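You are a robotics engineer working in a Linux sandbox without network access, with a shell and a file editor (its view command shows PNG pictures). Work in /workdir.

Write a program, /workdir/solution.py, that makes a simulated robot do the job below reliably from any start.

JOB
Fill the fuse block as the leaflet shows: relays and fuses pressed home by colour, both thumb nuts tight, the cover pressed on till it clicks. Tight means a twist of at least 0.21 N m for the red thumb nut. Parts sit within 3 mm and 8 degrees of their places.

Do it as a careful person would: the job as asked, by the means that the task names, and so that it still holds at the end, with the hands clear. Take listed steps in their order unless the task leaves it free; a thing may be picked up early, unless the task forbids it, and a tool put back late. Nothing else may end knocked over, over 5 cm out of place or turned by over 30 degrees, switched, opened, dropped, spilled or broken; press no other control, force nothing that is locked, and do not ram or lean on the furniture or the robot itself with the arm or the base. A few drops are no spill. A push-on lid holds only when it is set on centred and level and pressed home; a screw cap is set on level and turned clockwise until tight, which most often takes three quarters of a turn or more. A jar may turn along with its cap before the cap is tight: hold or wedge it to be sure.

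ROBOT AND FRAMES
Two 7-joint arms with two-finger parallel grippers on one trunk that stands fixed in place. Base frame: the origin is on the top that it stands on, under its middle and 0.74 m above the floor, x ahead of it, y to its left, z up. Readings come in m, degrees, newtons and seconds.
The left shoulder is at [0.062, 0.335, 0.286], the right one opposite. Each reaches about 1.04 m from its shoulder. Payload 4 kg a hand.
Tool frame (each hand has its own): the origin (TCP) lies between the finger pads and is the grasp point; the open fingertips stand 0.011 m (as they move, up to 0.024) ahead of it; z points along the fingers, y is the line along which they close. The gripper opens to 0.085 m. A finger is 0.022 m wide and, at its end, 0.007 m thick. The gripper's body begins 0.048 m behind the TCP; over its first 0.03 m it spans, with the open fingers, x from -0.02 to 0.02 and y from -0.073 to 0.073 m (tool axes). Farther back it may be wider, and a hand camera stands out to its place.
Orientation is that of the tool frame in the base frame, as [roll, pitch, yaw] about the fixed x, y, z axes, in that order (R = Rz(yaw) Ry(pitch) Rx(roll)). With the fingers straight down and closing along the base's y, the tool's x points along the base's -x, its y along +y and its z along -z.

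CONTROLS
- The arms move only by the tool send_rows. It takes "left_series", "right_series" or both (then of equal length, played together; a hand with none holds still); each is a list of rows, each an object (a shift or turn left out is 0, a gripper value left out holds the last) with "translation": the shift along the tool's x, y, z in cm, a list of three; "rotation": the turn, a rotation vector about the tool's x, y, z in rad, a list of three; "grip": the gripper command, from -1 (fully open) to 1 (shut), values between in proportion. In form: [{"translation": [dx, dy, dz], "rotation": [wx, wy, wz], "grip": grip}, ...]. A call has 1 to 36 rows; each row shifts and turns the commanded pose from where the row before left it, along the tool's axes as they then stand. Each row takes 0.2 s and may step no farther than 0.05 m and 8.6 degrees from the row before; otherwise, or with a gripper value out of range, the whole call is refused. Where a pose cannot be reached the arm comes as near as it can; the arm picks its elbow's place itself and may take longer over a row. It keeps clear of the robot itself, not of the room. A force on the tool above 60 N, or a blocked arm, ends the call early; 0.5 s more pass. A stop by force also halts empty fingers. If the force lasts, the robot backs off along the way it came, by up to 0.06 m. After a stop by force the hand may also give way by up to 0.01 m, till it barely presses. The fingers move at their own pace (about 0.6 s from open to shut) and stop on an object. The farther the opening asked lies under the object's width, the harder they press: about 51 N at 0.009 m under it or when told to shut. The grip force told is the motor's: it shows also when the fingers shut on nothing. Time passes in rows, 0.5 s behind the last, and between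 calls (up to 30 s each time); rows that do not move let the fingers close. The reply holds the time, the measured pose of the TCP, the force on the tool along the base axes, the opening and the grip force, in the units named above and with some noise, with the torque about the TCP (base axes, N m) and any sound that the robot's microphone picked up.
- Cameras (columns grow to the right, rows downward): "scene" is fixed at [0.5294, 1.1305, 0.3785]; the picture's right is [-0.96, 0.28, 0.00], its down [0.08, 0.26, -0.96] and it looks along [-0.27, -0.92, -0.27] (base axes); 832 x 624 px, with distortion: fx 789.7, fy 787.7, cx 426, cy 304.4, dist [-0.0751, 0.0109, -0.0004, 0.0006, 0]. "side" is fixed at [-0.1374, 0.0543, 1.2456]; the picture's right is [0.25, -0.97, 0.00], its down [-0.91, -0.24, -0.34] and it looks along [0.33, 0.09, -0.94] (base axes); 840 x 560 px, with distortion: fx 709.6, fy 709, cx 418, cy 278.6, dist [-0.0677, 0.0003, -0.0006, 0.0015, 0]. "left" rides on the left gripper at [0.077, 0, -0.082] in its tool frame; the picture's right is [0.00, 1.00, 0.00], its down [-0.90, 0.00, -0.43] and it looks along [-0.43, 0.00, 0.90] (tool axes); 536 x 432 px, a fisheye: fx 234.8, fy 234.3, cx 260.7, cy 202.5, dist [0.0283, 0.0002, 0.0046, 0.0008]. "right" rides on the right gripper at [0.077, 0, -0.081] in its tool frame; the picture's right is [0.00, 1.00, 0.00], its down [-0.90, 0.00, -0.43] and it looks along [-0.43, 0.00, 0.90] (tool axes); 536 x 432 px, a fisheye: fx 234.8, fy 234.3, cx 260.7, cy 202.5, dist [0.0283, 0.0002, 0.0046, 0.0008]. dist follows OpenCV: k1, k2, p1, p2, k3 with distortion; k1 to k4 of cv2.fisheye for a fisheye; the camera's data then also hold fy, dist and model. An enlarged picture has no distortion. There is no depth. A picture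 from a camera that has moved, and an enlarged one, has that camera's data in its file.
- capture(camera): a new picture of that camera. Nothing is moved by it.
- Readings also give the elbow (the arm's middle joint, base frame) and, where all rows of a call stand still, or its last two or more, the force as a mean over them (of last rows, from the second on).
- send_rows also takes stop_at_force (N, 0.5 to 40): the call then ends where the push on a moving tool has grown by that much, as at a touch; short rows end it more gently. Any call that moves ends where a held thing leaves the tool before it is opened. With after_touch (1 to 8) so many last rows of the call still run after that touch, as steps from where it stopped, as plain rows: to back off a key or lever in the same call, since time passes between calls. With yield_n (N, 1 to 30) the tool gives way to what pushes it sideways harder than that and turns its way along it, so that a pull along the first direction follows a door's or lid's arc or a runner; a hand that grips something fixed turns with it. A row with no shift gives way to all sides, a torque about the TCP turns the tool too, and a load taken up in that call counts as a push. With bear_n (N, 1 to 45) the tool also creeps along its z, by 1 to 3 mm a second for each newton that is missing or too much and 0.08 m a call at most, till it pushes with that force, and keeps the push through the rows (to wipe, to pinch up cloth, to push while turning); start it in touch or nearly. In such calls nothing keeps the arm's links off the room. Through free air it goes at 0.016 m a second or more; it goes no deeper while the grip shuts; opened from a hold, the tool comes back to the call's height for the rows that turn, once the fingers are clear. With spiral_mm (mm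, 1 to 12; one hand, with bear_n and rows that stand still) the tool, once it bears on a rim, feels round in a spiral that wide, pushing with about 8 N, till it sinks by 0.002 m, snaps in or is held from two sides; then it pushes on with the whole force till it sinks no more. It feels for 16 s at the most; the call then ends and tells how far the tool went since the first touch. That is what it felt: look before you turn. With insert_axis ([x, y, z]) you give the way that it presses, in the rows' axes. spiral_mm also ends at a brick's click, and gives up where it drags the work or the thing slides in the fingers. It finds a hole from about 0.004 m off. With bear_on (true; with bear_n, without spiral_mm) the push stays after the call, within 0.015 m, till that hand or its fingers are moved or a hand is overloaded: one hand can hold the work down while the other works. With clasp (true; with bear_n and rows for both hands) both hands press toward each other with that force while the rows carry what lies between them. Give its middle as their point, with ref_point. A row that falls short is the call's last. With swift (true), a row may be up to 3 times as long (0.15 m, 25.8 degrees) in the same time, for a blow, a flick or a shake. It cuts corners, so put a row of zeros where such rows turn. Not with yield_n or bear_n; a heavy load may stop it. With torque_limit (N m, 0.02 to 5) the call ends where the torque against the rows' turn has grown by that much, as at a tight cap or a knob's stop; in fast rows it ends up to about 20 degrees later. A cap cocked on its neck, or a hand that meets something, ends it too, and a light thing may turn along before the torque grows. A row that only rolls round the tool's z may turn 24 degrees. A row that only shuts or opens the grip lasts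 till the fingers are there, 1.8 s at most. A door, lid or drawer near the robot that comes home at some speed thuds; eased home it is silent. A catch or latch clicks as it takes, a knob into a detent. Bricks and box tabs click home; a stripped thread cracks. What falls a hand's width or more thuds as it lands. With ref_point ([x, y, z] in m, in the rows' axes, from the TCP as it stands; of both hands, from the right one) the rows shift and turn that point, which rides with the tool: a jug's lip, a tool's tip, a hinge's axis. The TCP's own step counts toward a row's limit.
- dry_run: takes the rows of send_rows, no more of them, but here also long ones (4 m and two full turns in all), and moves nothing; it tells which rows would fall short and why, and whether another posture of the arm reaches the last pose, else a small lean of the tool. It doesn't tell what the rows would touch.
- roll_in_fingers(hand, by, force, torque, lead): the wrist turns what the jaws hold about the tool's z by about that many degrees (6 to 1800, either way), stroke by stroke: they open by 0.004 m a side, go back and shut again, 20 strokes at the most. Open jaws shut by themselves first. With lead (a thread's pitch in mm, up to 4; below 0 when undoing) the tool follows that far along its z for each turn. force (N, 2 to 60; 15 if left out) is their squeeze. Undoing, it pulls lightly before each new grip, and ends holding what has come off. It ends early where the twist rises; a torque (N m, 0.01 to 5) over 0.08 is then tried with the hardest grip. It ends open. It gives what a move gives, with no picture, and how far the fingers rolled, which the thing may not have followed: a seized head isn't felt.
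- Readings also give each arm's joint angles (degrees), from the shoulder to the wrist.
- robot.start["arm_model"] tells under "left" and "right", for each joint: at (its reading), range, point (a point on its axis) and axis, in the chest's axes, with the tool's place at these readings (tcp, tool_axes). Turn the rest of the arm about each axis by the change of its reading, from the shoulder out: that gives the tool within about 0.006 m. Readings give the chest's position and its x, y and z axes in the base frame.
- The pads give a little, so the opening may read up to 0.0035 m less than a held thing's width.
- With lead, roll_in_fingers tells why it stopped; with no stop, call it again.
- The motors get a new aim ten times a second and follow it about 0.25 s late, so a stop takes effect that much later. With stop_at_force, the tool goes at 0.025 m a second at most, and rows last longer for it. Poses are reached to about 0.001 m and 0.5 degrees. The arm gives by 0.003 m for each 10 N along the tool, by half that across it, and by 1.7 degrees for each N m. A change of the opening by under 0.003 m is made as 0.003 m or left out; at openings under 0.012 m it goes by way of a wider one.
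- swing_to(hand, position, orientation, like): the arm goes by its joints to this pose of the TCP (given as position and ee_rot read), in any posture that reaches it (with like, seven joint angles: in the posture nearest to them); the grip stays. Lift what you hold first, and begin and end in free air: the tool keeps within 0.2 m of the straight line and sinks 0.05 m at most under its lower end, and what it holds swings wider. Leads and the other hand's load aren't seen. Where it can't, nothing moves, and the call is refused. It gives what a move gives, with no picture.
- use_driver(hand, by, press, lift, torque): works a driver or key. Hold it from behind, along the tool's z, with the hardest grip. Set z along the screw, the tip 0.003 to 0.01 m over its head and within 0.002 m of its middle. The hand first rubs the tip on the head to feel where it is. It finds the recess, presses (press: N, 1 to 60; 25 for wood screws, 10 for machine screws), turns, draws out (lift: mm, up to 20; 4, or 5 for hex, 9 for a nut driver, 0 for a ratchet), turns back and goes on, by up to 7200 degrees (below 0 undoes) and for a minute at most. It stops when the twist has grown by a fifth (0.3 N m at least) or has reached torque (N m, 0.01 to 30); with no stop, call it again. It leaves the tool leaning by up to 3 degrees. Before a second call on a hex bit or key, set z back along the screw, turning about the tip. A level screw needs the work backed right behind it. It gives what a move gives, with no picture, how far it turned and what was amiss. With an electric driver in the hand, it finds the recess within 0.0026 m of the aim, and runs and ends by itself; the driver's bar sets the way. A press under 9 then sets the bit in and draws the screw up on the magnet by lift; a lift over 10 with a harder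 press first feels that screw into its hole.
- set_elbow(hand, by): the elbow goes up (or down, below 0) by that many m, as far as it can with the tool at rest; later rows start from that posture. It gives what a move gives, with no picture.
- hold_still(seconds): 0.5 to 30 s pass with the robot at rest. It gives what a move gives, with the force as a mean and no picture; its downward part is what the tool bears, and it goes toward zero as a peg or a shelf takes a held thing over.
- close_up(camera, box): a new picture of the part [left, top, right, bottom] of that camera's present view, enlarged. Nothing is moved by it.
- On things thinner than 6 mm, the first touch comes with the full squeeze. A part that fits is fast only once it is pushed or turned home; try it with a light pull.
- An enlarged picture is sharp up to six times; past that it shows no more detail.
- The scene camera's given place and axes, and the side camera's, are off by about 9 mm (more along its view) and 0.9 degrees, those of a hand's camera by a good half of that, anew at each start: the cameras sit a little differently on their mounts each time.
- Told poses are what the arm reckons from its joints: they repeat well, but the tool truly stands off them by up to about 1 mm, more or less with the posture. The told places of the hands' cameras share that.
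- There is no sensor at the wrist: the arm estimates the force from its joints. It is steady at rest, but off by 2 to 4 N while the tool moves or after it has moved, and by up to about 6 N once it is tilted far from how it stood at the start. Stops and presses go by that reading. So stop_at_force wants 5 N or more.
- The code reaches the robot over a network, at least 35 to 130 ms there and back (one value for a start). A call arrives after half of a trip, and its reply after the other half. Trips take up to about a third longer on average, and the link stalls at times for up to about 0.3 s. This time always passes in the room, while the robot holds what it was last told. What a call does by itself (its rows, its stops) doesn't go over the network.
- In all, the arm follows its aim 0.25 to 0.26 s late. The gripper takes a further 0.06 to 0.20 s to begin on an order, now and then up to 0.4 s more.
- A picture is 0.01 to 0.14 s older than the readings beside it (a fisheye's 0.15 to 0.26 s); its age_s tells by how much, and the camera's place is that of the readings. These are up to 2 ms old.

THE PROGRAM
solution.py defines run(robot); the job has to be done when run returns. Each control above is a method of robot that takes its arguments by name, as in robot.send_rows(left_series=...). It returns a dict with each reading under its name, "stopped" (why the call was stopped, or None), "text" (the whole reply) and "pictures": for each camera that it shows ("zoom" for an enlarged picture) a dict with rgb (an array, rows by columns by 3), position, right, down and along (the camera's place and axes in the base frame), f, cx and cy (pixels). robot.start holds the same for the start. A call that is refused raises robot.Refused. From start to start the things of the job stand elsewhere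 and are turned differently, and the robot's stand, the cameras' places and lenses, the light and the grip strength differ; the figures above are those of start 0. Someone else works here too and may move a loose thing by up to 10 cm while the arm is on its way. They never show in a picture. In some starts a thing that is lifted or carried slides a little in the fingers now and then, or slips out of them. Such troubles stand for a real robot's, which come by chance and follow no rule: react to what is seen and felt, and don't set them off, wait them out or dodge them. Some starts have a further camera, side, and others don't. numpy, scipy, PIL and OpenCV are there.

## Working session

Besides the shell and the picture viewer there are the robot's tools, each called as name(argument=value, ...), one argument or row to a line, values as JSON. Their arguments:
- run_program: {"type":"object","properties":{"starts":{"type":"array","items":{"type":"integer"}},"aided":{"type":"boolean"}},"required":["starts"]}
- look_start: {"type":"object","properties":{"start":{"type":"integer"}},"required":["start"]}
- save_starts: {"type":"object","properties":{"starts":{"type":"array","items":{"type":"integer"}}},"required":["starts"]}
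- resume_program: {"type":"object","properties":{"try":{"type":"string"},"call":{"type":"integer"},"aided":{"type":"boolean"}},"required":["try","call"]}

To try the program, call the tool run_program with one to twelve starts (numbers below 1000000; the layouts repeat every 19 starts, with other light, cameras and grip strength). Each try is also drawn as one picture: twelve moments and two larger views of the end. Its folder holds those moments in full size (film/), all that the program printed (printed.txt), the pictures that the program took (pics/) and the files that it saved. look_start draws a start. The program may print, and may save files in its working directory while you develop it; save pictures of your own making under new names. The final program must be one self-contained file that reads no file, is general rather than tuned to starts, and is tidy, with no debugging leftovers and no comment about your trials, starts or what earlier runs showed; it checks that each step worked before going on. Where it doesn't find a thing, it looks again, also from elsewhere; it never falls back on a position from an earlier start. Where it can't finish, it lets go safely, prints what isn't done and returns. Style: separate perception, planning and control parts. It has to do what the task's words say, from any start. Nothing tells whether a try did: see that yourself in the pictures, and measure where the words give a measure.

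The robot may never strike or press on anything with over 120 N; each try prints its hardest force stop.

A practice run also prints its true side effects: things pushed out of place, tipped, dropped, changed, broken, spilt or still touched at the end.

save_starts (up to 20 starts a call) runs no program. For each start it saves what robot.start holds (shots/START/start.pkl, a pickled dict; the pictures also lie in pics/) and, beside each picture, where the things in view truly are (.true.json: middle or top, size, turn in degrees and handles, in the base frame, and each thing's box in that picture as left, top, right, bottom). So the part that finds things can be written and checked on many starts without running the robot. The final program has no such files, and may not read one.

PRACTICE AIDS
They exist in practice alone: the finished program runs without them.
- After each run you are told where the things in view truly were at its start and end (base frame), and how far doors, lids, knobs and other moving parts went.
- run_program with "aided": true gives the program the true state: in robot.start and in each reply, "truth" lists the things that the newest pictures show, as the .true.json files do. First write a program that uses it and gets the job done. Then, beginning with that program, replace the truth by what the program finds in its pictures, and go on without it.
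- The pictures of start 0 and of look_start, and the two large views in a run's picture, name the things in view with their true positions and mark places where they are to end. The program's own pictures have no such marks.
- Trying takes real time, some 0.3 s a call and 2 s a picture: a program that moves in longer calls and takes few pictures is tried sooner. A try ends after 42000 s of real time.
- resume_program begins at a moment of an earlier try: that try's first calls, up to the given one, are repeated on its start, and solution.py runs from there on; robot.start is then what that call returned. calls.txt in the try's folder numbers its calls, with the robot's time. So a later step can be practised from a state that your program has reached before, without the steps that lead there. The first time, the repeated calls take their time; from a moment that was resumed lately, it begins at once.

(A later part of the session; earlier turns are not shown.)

View /tmp/a.png

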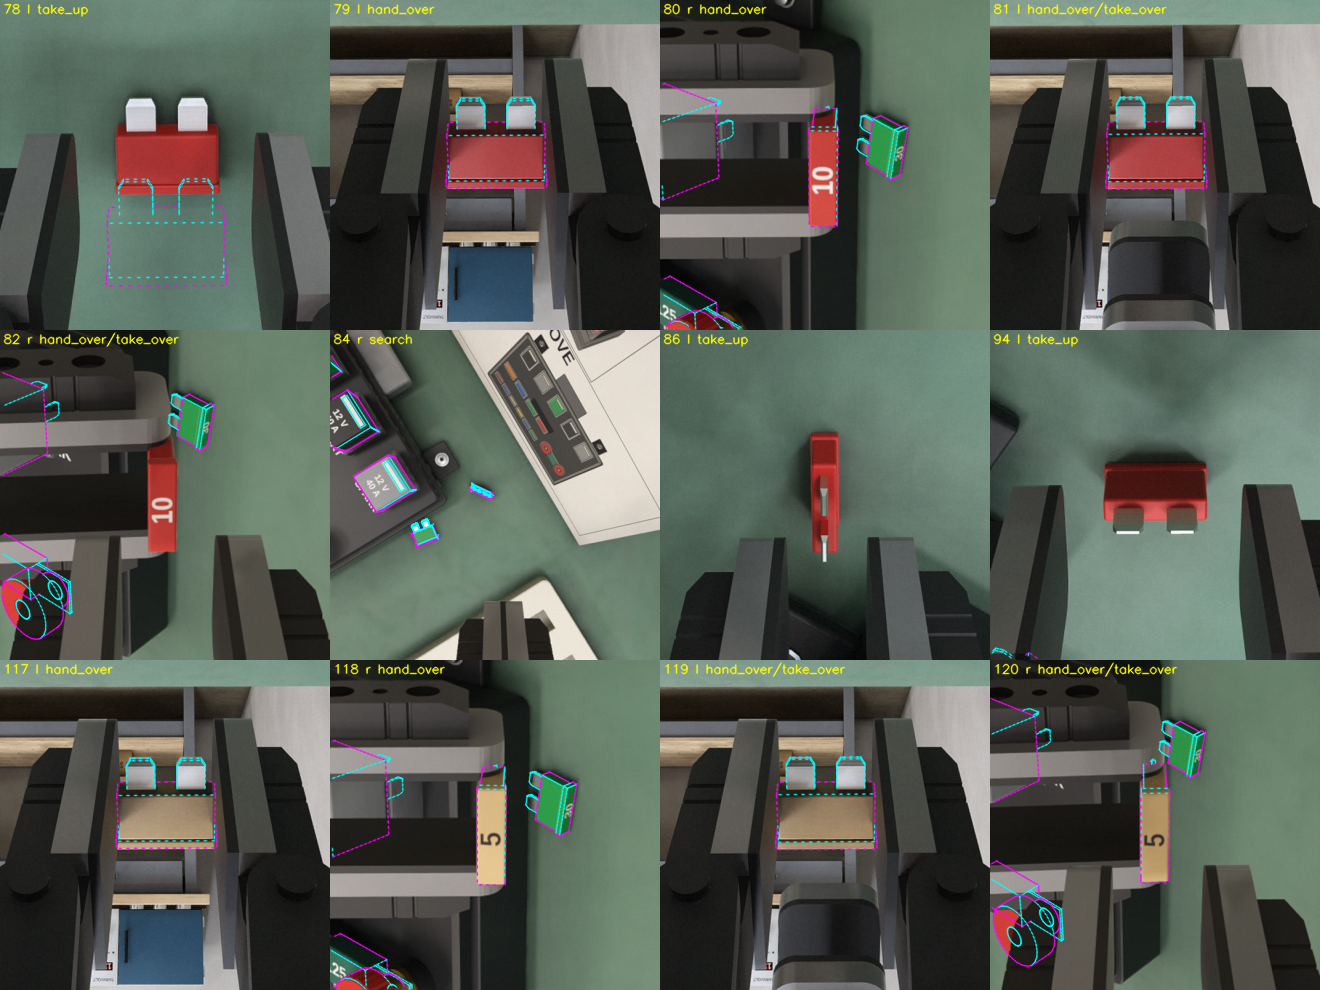

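View /tmp/b.png

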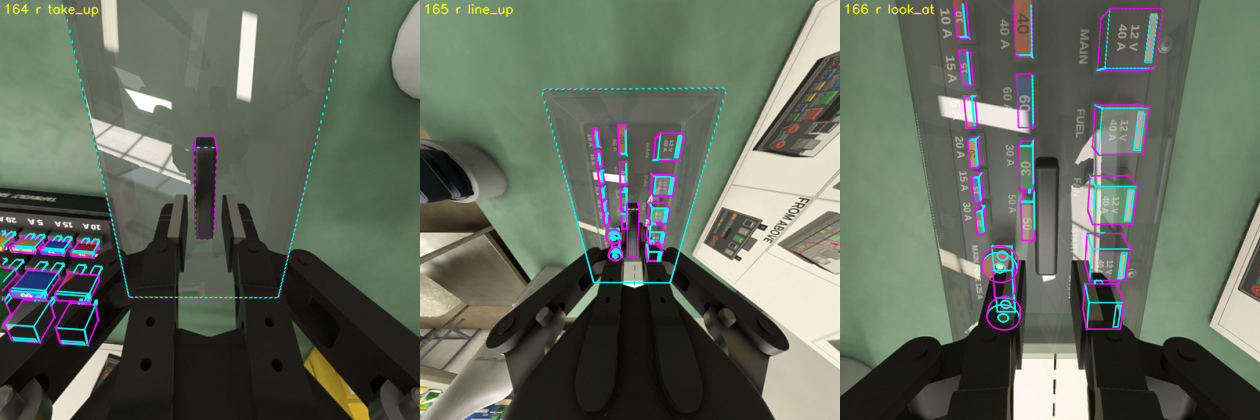

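```bash
cd /workdir && wc -l src/* && cat src/00_head.py src/10_frames.py src/20_things.py
```

```text
    29 src/00_head.py
    71 src/10_frames.py
   249 src/20_things.py
    23 src/22_hand.py
    92 src/30_view.py
   143 src/32_fit.py
   130 src/34_overview.py
    83 src/36_slots.py
   299 src/38_parts.py
    33 src/39_scene.py
   102 src/40_kin.py
   138 src/42_route.py
   284 src/44_grips.py
   179 src/60_control.py
   189 src/70_survey.py
   152 src/72_handling.py
   140 src/74_fitting.py
    64 src/80_job.py
  2400 total
"""Fill the fuse block as its leaflet shows, with two arms and their hand cameras.

The parts of the program, in order: frames, the shapes of the things, perception,
planning, control and the job. Lengths are in metres (in millimetres where they are
multiplied by MM), angles in degrees and poses are 4 x 4 matrices in the base frame.
"""
import contextlib
import functools
import itertools
import re
from collections import Counter
from dataclasses import dataclass, field, replace

import cv2
import numpy as np
from scipy.optimize import least_squares
from scipy.spatial import cKDTree
from scipy.spatial.transform import Rotation

MM = 1e-3
UP = np.array([0.0, 0.0, 1.0])


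class Setback(Exception):
    """A step did not work out; it can be tried again after a new look."""


class Refusal(Setback):
    """The robot would not do a call, and nothing has moved."""
# ======================================================================================
# Frames
# ======================================================================================

def frame(position=(0, 0, 0), axes=np.eye(3)):
    pose = np.eye(4)
    pose[:3, :3], pose[:3, 3] = axes, position
    return pose


def shift(x=0.0, y=0.0, z=0.0):
    return frame((x, y, z))


def turn(axis, degrees):
    i, j = {'x': (1, 2), 'y': (2, 0), 'z': (0, 1)}[axis]
    c, s = np.cos(np.radians(degrees)), np.sin(np.radians(degrees))
    pose = np.eye(4)
    pose[i, i], pose[i, j], pose[j, i], pose[j, j] = c, -s, s, c
    return pose


def twist(motion):
    """The pose for a shift (first three numbers) and a rotation vector in radians."""
    return frame(motion[:3], cv2.Rodrigues(np.array(motion[3:], float))[0])


def invert(pose):
    return frame(-pose[:3, 3] @ pose[:3, :3], pose[:3, :3].T)


def carry(pose, points):
    return np.asarray(points) @ pose[:3, :3].T + pose[:3, 3]


def rotation_of(pose):
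    return Rotation.from_matrix(pose[:3, :3]).as_rotvec()


def heading_of(pose):
    return np.degrees(np.arctan2(pose[1, 0], pose[0, 0]))


def gap_between(a, b):
    """Distance and angle between two poses."""
    step = invert(a) @ b
    return np.linalg.norm(step[:3, 3]), np.degrees(np.linalg.norm(rotation_of(step)))


def between(a, b, share):
    step = invert(a) @ b
    return a @ twist(np.r_[step[:3, 3], rotation_of(step)] * share)


def straight(a, b, stride=0.04, swivel=8.0):
    """Poses on the straight way from a to b, the last being b."""
    distance, angle = gap_between(a, b)
    count = int(max(1, np.ceil(distance / stride), np.ceil(angle / swivel)))
    return [between(a, b, (i + 1) / count) for i in range(count)]


def unit(vectors):
    return vectors / np.maximum(np.linalg.norm(vectors, axis=-1, keepdims=True), 1e-12)


def downward(position, yaw, lean=0.0):
    """A tool pose with the fingers down and the camera on the side that yaw points to.

    A positive lean tips the fingers towards the camera's side.
    """
    return frame(position) @ turn('z', yaw) @ turn('x', 180) @ turn('y', lean)
# ======================================================================================
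# The shapes of the things
# ======================================================================================

class Solid:
    """A convex outline in the x-y plane, drawn out along z and then placed. Sizes in mm.

    Its role is 'body' (in the thing's colour), 'metal' or 'mark' (only seen, no bulk).
    """

    def __init__(self, outline, low, high, role='body', rounding=0.0, place=np.eye(4)):
        self.role, self.rounding = role, rounding * MM
        self.round = len(outline) > 8
        self.rings = [carry(place, np.c_[outline, np.full(len(outline), z)] * MM)
                      for z in (low, high)]
        self.axis = place[:3, 2]
        self.sides = unit(np.cross(np.roll(self.rings[0], -1, 0) - self.rings[0], self.axis))
        normals = np.vstack([self.sides, -self.axis, self.axis])
        anchors = np.vstack([self.rings[0], self.rings[0][0], self.rings[1][0]])
        self.planes = np.c_[normals, -(normals * anchors).sum(1)]

    def edges(self):
        """Each edge's ends, the normals of its two faces and whether it shows as a crease."""
        bottom, top = self.rings
        for i, side in enumerate(self.sides):
            following = (i + 1) % len(self.sides)
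            if self.role == 'mark':
                yield top[i], top[following], self.axis, self.axis, True
                continue
            yield top[i], top[following], side, self.axis, True
            yield bottom[i], bottom[following], side, -self.axis, True
            yield bottom[i], top[i], side, self.sides[i - 1], not self.round


def box(width, depth, low, high, x=0.0, y=0.0, **more):
    corners = np.array([[-1, -1], [1, -1], [1, 1], [-1, 1]])
    return Solid(corners * [width / 2, depth / 2] + [x, y], low, high, **more)


def disc(diameter, low, high, x=0.0, y=0.0, **more):
    angles = np.arange(24) * np.pi / 12
    return Solid(np.c_[np.cos(angles), np.sin(angles)] * diameter / 2 + [x, y], low, high, **more)


def pin(width, length, x=0.0, y=0.0, heading=0):
    half, end = width / 2, width / 2 - 0.75
    outline = [(-half, 0.2), (-half, 1.4 - length), (-end, -length),
               (end, -length), (half, 1.4 - length), (half, 0.2)]
    place = shift(x * MM, y * MM) @ turn('z', heading) @ turn('x', 90)
    return Solid(outline, -0.35, 0.35, 'metal', place=place)


class Shape:
    """Some solids, with points along their edges that pictures can be matched against."""

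    def __init__(self, solids, spacing=2.0):
        self.solids = solids
        bulk = [solid for solid in solids if solid.role != 'mark']
        count = max(len(solid.planes) for solid in bulk)
        self.planes = np.array([np.resize(solid.planes, (count, 4)) for solid in bulk])
        self.is_body = np.array([solid.role == 'body' for solid in bulk])
        self.corners = np.vstack([ring for solid in bulk for ring in solid.rings])
        body = np.vstack([ring for solid in bulk if solid.role == 'body' for ring in solid.rings])
        self.body_corners, self.low, self.high = body, body.min(0), body.max(0)
        self.middle = (self.low + self.high) / 2
        self.radius = np.linalg.norm(self.corners - self.middle, axis=1).max()
        samples = []
        for solid in solids:
            owner = bulk.index(solid) if solid in bulk else -1
            for start, end, first, second, creased in solid.edges():
                length = np.linalg.norm(end - start)
                count = int(np.ceil(length / (spacing * MM)))
                inset = solid.rounding * (first + second) / (1 + first @ second)
                samples += [(start + (end - start) * (i + 0.5) / count, inset, (end - start) / length,
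                             first, second, solid.rounding, length / count, creased, owner)
                            for i in range(count)]
        (points, insets, self.tangents, self.firsts, self.seconds, self.roundings, self.lengths,
         self.creased, self.owners) = map(np.array, zip(*samples))
        self.cores = points - insets    # the centres of the edges' roundings
        self.skeleton = np.vstack([self.corners, points[self.owners >= 0]])
        self.bounds = self.corners.min(0), self.corners.max(0)

    def distances(self, points):
        """At least how far the points (in the shape's frame) are from it; inside is negative."""
        return (self.planes[..., :3] @ points.T + self.planes[..., 3:]).max(1).min(0)

    def crossings(self, points, eye, grown=0.0):
        """Where the line from each point (0) to the eye (1) enters and leaves each solid."""
        at_point = points @ self.planes[..., :3].transpose(0, 2, 1) + self.planes[:, None, :, 3] - grown
        change = (self.planes[..., :3] @ eye + self.planes[..., 3] - grown)[:, None] - at_point
        share = -at_point / np.where(np.abs(change) < 1e-12, 1e-12, change)
        return (np.where(change <= -1e-12, share, -np.inf).max(2),
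                np.where(change > -1e-12, share, np.inf).min(2))


@dataclass(frozen=True, eq=False)
class Kind:
    """A sort of part. Its frame lies in the middle of its body's underside, z up when fitted."""
    name: str
    shape: Shape
    colours: tuple
    rests: tuple        # the ways in which it can lie on a level top
    twins: tuple        # turns about z after which it fits just as well
    hold_depth: float   # how far below its top the fingertips go to fit it
    engage: float       # how far above its seat it first meets the block

    @property
    def size(self):
        return self.shape.high - self.shape.low

    def attitudes(self):
        """Its rests at all headings that look different, each standing on the level z = 0."""
        found = {}
        for rest, heading in itertools.product(self.rests, range(0, 360, 15)):
            pose = turn('z', heading) @ rest
            corners = carry(pose, self.shape.body_corners if rest is UPRIGHT else self.shape.corners)
            pose = frame([*-carry(pose, self.shape.middle)[:2], -corners[:, 2].min()]) @ pose
            looks = frozenset(map(tuple, np.round(carry(pose, self.shape.corners) / MM, 1) + 0.0))
            found.setdefault(looks, pose)
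        return list(found.values())


def fuse_solids(width, depth, height, head, pitch, pin_width, pin_length):
    return [box(width, depth, 0, height - head + 0.5, rounding=0.3),
            box(width + 0.95, depth + 0.9, height - head, height, rounding=0.3),
            pin(pin_width, pin_length, -pitch), pin(pin_width, pin_length, pitch)]


UPRIGHT, HEAD_DOWN = np.eye(4), turn('x', 180)
ON_FACE, ON_EDGE = turn('x', 90), turn('y', 90)
RELAY_PINS = ((0, 8, 0), (-8.4, 0, 90), (8.4, 0, 90), (0, -8.4, 90))
RELAY_STRIPE = (21.7, 3.8, 9.7)     # length, width and distance from the middle

RELAY = Kind('relay', Shape([box(28, 28, 0, 25, rounding=1.2),
                             box(*RELAY_STRIPE[:2], 24, 25.1, y=RELAY_STRIPE[2], role='mark'),
                             *(pin(6.3, 11, *place) for place in RELAY_PINS)]),
             ('black', 'grey', 'green'),
             (UPRIGHT, HEAD_DOWN, *(ON_FACE @ turn('z', roll) for roll in (0, 90, 180, 270))),
             (0,), 15 * MM, 11 * MM)
MAXI = Kind('maxi fuse', Shape(fuse_solids(28.3, 8.0, 21.6, 2.5, 8.2, 8.0, 12.6)),
            ('orange', 'blue', 'green', 'red'), (UPRIGHT, ON_FACE, ON_EDGE, HEAD_DOWN),
            (0, 180), 12 * MM, 12.6 * MM)
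BLADE = Kind('blade fuse', Shape(fuse_solids(18.2, 4.2, 12.2, 1.9, 4.65, 5.2, 6.4), 1.5),
             ('red', 'blue', 'beige', 'yellow', 'green'), (UPRIGHT, ON_FACE, ON_EDGE, HEAD_DOWN),
             (0, 180), 7.5 * MM, 6.4 * MM)
MAIN = Kind('main fuse', Shape([box(28.8, 16.6, 0, 11.2, rounding=0.8),
                                box(68, 16.1, 5.2, 6.2, role='metal'),
                                *(disc(8.5, 5, 6.3, x, role='mark') for x in (-25.4, 25.4))]),
            ('teal',), (UPRIGHT, ON_FACE, HEAD_DOWN), (0, 180), 9 * MM, 18 * MM)
NUT = Kind('thumb nut', Shape([disc(27.8, 8, 18, rounding=0.6), disc(16, 0, 8.5),
                               disc(8.5, 17, 18.1, role='mark'),
                               disc(9.5, -1, 0.1, role='mark', place=HEAD_DOWN)]),
           ('red',), (UPRIGHT, HEAD_DOWN, ON_FACE, turn('x', 125)),
           tuple(range(0, 360, 30)), 9 * MM, 17 * MM)
COVER = Kind('cover', Shape([box(71, 13, 54, 76.5, rounding=1.5),
                             box(265, 150, 0, 54.8, role='metal')], 5),
             ('black',), (UPRIGHT,), (0, 180), 17 * MM, 12 * MM)
LOOSE_KINDS = (MAIN, NUT, RELAY, MAXI, BLADE)


@dataclass(frozen=True, eq=False)
class Seat:
    """A place on the block: what belongs there, and its pose in the block's frame."""
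    label: str
    kind: Kind
    colour: str
    pose: np.ndarray

    def __str__(self):
        return f'{self.colour} {self.kind.name} ({self.label})'


def seat_row(kind, fillings, first, pitch, y, z):
    return [Seat(label, kind, colour, shift((first + i * pitch) * MM, y * MM, z * MM))
            for i, (label, colour) in enumerate(fillings)]


# The block's frame lies on the bench under the middle relay socket, with x along the rows
# and y towards the connector. The seats are in the order of the leaflet's steps.
SEATS = (
    seat_row(MAIN, [('125 A', 'teal')], 81.4, 0, -82, 39)
    + seat_row(NUT, [('inner stud', 'red'), ('outer stud', 'red')], 56, 50.8, -82, 45.3)
    + seat_row(RELAY, [('MAIN', 'black'), ('FUEL', 'grey'), ('FAN', 'green'),
                       ('START', 'black'), ('SPARK', 'grey')], -96, 48, 0, 48)
    + seat_row(MAXI, [('40 A', 'orange'), ('60 A', 'blue'), ('30 A', 'green'), ('50 A', 'red')],
               -103, 39, -59, 49.5)
    + seat_row(BLADE, [('10 A', 'red'), ('15 A', 'blue'), ('5 A', 'beige'), ('20 A', 'yellow'),
                       ('15 A', 'blue'), ('30 A', 'green')], -109, 26, -96, 43.5)
    + seat_row(COVER, [('top', 'black')], 0, 0, -45.5, 22.5))

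# For each kind of socket: its size and where its slots are, in mm.
SOCKETS = {RELAY: ((32.8, 32.8), [place[:2] for place in RELAY_PINS]),
           MAXI: ((33.2, 14.9), [(-8.2, 0), (8.2, 0)]),
           BLADE: ((22.6, 12.3), [(-4.65, 0), (4.65, 0)])}
SLOTS = np.vstack([carry(seat.pose, np.c_[SOCKETS[seat.kind][1], [-0.77] * len(SOCKETS[seat.kind][1])] * MM)
                   for seat in SEATS if seat.kind in SOCKETS])


def block_solids():
    solids = [box(252.5, 140, 22, 34, y=-45.5), box(267, 151.2, 0, 22.5, y=-45.5),
              box(68, 24, 2, 20.5, y=42), box(22, 24, 0, 7, -101, 40.5), box(22, 24, 0, 7, 101, 40.5)]
    for seat in SEATS:
        x, y, z = seat.pose[:3, 3] / MM
        if seat.kind in SOCKETS:
            solids.append(box(*SOCKETS[seat.kind][0], 33, z, x, y))
        elif seat.kind is NUT:
            solids += [disc(18, 33, 44.3, x, y), disc(7.7, 43, 61, x, y)]
    return solids


BLOCK = Shape(block_solids(), 6)
STUDS = Shape([solid for solid in BLOCK.solids if solid.round])
TRAY_TOP = 18 * MM
TRAY_PLACES = [(kind, shift(*np.array([first + i * pitch, y, z]) * MM))
               for kind, count, first, pitch, y, z in ((RELAY, 5, -96, 48, 58, 18), (MAXI, 4, -100, 42, 0, 18),
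                                                       (BLADE, 6, -104, 29, -56, 18), (MAIN, 1, 84, 0, 8, 23))
               for i in range(count)]
TRAY = Shape([box(256.5, 168.5, 0, 18, rounding=1), disc(7, 17, 25, 74, -31), disc(7, 17, 25, 106, -61),
              box(10, 26, 17, 29, 59, 8), box(10, 26, 17, 29, 109, 8)], 6)


# The leaflet stands like a tent behind its front edge, which runs along x.
LEAFLET = Shape([Solid([(0, 0), (260, 0), (170, 245)], -220, 220,
                       place=frame(axes=np.array([[0, 0, 1], [1, 0, 0], [0, 1, 0]])))], 10)
TRUNK = Shape([disc(104, 0, 45), box(72, 72, 40, 90), box(200, 56, 86, 107, -25),
               disc(46, 0, 800, place=shift(z=0.1) @ turn('y', -12))], 8)
ARM_BASE = Shape([disc(106, 0, 345)], 10)


@dataclass(eq=False)
class Part:
    """A thing that has been seen, and how well its shape matched the pictures."""
    kind: Kind
    colour: str
    pose: np.ndarray
    quality: float = 0.0
    views: list = field(default_factory=list)   # the newest ones that show it at this pose

    @property
    def middle(self):
        return carry(self.pose, self.kind.shape.middle)

    @property
    def body(self):
        return self.kind.shape, self.pose

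    def __str__(self):
        return f'{self.colour} {self.kind.name}'
```

```bash
cd /workdir && cat src/80_job.py src/72_handling.py
```

```text
# ======================================================================================
# The job
# ======================================================================================

class Job:
    """Fills the seats in the leaflet's order, trying each again after a setback."""
    ATTEMPTS = 8

    def __init__(self, robot):
        self.link = Link(robot)
        self.arms = left, right = Arm(self.link, 'left'), Arm(self.link, 'right')
        left.partner, right.partner = right, left
        self.scene = Scene([(TRUNK, UPRIGHT), *((ARM_BASE, shift(*arm.chain.shoulder[:2])) for arm in self.arms)])
        self.mover, self.planner = Mover(self.arms, self.scene), Planner(self.arms, self.scene)
        self.surveyor = Surveyor(self.arms, self.scene, self.mover)
        self.handler = Handler(self.scene, self.planner, self.mover, self.surveyor)
        self.fitter = Fitter(self.scene, self.planner, self.mover, self.handler)

    def do(self):
        if self.persist('survey', self.surveyor.begin):
            for seat in SEATS:
                if all(other in self.scene.fitted for other in beneath(seat)):
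                    self.persist(str(seat), functools.partial(self.fill, seat))
                    self.persist(str(seat), functools.partial(self.empty_hands, seat))
        self.persist('hands', self.clear_hands)
        undone = [str(seat) for seat in SEATS if seat not in self.scene.fitted]
        print('Not done: ' + ', '.join(undone) if undone else 'The fuse block is filled and covered.')

    def persist(self, label, step):
        """Tells whether a step worked out in one of its attempts."""
        for _ in range(self.ATTEMPTS):
            try:
                step()
                return True
            except Setback as setback:
                print(f'{label}: {setback}')
        return False

    def fill(self, seat):
        trouble_spot = self.link.busy.pose[:3, 3]
        self.empty_hands(seat)
        if self.surveyor.find(seat, trouble_spot):
            self.fitter.fit(self.handler.fetch(seat), seat)
        else:
            print(f'{seat}: no such part is to be seen')

    def empty_hands(self, seat):
        for arm in self.arms:
            if arm.holding:
                self.handler.set_down(arm, seat)
            arm.load = None

    def clear_hands(self):
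        for arm in self.arms:
            self.mover.go(self.mover.home(arm))


def beneath(seat):
    """The seats that have to be filled before a seat can be."""
    return [other for other in SEATS[:SEATS.index(seat)] if seat.kind is COVER or seat.kind is NUT and other.kind is MAIN]


def run(robot):
    Job(robot).do()
# ======================================================================================
# Control: taking parts up, passing them on and setting them down
# ======================================================================================

TOUCH = 14      # the force at which a careful approach stops


class Handler:
    """Brings a part into a hand, in a grip with which it can be fitted."""

    def __init__(self, scene, planner, mover, surveyor):
        self.scene, self.planner, self.mover, self.surveyor = scene, planner, mover, surveyor

    def fetch(self, seat):
        """Returns the arm that then holds the part for a seat."""
        for _ in range(3):
            pick = self.approach(seat)
            self.take_up(pick)
            if pick.purpose == 'fit':
                return pick.arm
            if pick.purpose == 'pass':
                self.hand_over(pick.arm, seat)
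                return pick.arm.partner
            self.set_down(pick.arm, seat)
        raise Setback('the part does not come to lie where it can be gripped')

    def approach(self, seat):
        """Hover over a part for the seat until a close look agrees with the plan."""
        for _ in range(4):
            pick = self.planner.pick_for(seat)
            arm, planned = pick.arm, pick.pose
            arm.grip(pick.grip.opening)
            self.mover.go(stance(arm, pick.drawn_back(HOVER)))
            arm.settle()
            self.surveyor.take_in(close_look(arm, pick.part, 0.13), pick.part)
            if pick.part not in self.scene.loose:
                raise Setback(f'the {pick.part} is no longer where it was')
            if pick := self.planner.adjusted(pick, planned):
                distance, angle = gap_between(pick.pose, planned)
                if distance < 8 * MM and angle < 15:
                    return pick
        raise Setback('the part does not lie as it seemed to')

    def take_up(self, pick):
        arm, part = pick.arm, pick.part
        with arm.reaching_in(pick.way_out):
            arm.slide(pick.drawn_back(25 * MM), 0.02, rest=2)
            if refit(part, close_look(arm, part, 0.06), self.scene, closely=True) is False:
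                self.scene.loose.remove(part)
                raise Setback(f'the {part} is no longer where it was')
            pick = self.planner.adjusted(pick, pick.pose) or pick
            self.scene.loose.remove(part)
            self.close_in(arm, pick.drawn_back(12 * MM), part, pick.grip)
        check_hold(arm)

    @staticmethod
    def close_in(arm, standoff, part, grip):
        """Go from a pose just short of a part to a grip on it, and shut the jaws."""
        arm.slide(standoff, 7 * MM)
        arm.slide(part.pose @ grip.pose, 4 * MM, rest=1, stop_at_force=TOUCH)
        arm.grip(0)
        note('shut', arm.side, 'w %.1f for %.1f' % (arm.opening / MM, grip.width / MM))
        if abs(arm.opening - grip.width) > 2.5 * MM:
            arm.grip(max(grip.opening, arm.opening + 4 * MM))
            raise Setback(f'the {arm.side} hand did not get hold of the {part}')
        arm.load, arm.load_width = replace(part, pose=invert(arm.pose) @ part.pose, views=[]), grip.width
        arm.load.pose = between_pads(arm.load)

    def hand_over(self, giver, seat):
        taker, ways = giver.partner, self.planner.fitting_ways(seat)[giver.partner]
        for _ in range(3):
            offer, grip = self.planner.meeting(giver, giver.load_grip, ways)
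            self.mover.go(stance(giver, offer @ giver.load_grip.pose))
            check_hold(giver)
            taker.grip(grip.opening)
            planned = giver.load_in_place.pose @ grip.pose
            self.mover.go(stance(taker, backed(planned, HOVER)), alone=False)
            taker.settle()
            measure_load(giver, (giver, taker))
            with taker.reaching_in(-planned[:3, 2]):
                if self.take_over(giver, ways, planned):
                    return check_hold(taker)
        raise Setback('the hands do not come together')

    def take_over(self, giver, ways, planned):
        """Tells whether the other hand took the part from a hand, with its tool near a planned pose."""
        taker = giver.partner
        for last_look in (False, True):
            part, grip = giver.load_in_place, self.planner.taking(giver, ways, planned)
            if grip is None:
                return False
            if not last_look:
                taker.slide(backed(part.pose @ grip.pose, 25 * MM), 0.02, rest=2)
                measure_load(giver, (giver, taker))
        self.close_in(taker, backed(part.pose @ grip.pose, 10 * MM), part, grip)
        giver.grip(giver.load_grip.opening)
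        giver.load = None
        giver.withdraw(-giver.aim[:3, 2], HOVER)
        return True

    def inspect(self, arm):
        """Show the part in a hand to the other one's camera, to learn just how it lies in the fingers."""
        showing, looking = self.planner.showing(arm)
        self.mover.go(stance(arm, showing))
        check_hold(arm)
        self.mover.go(stance(arm.partner, looking), alone=False)
        arm.partner.settle()
        measure_load(arm, (arm, arm.partner))

    def set_down(self, arm, seat):
        """Lay the part in a hand on the bare bench, and look how it has come to rest."""
        place = self.planner.resting_place(arm, seat)
        self.mover.go(stance(arm, place.drawn_back(HOVER)))
        check_hold(arm)
        with arm.reaching_in(place.way_out):
            arm.slide(place.drawn_back(15 * MM), 0.02)
            arm.follow(straight(arm.aim, place.pose, 3 * MM), stop_at_force=TOUCH)
            arm.grip(place.grip.opening)
            arm.load = None
        if place.part.kind is COVER:
            self.scene.loose.append(place.part)
        self.surveyor.take_in(close_look(arm, place.part, 0.13))


def check_hold(arm):
    if not arm.holding:
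        raise Setback(f'the {arm.load} has slipped out of the {arm.side} hand')


def close_look(arm, part, width):
    """A view of a part's body, at least that wide."""
    return arm.close_view(part.middle, max(width, 2.6 * min(part.kind.shape.radius, 0.09)))


def measure_load(arm, onlookers, width=0.06):
    """Look with the cameras of some arms how a part lies in a hand.

    Returns the last view, and whether the part still lay as it was thought to.
    """
    check_hold(arm)
    part = arm.load_in_place
    views = [close_look(onlooker, part, width) for onlooker in onlookers]
    pose, quality = fit_held(part, arm.pose, views)
    note('measure_load', arm.side, len(views), 'moved', (carry(invert(arm.pose), replace(part, pose=pose).middle) - arm.load.middle) / MM, 'ang %.1f q %.2f' % (gap_between(pose, part.pose)[1], quality))
    if quality < 0.5 and len(views) > 1:
        raise Setback(f'it is not to be seen how the {part} lies in the fingers')
    if part.kind is RELAY:
        pose = first_of(stripe_turned(replace(part, pose=pose), views[-1]), pose)
    moved = np.linalg.norm(carry(pose, part.kind.shape.middle) - part.middle)
    if quality > 0.5:
        arm.load.pose = invert(arm.pose) @ pose
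    return views[-1], quality > 0.5 and moved < 1.6 * MM and gap_between(pose, part.pose)[1] < 5
```

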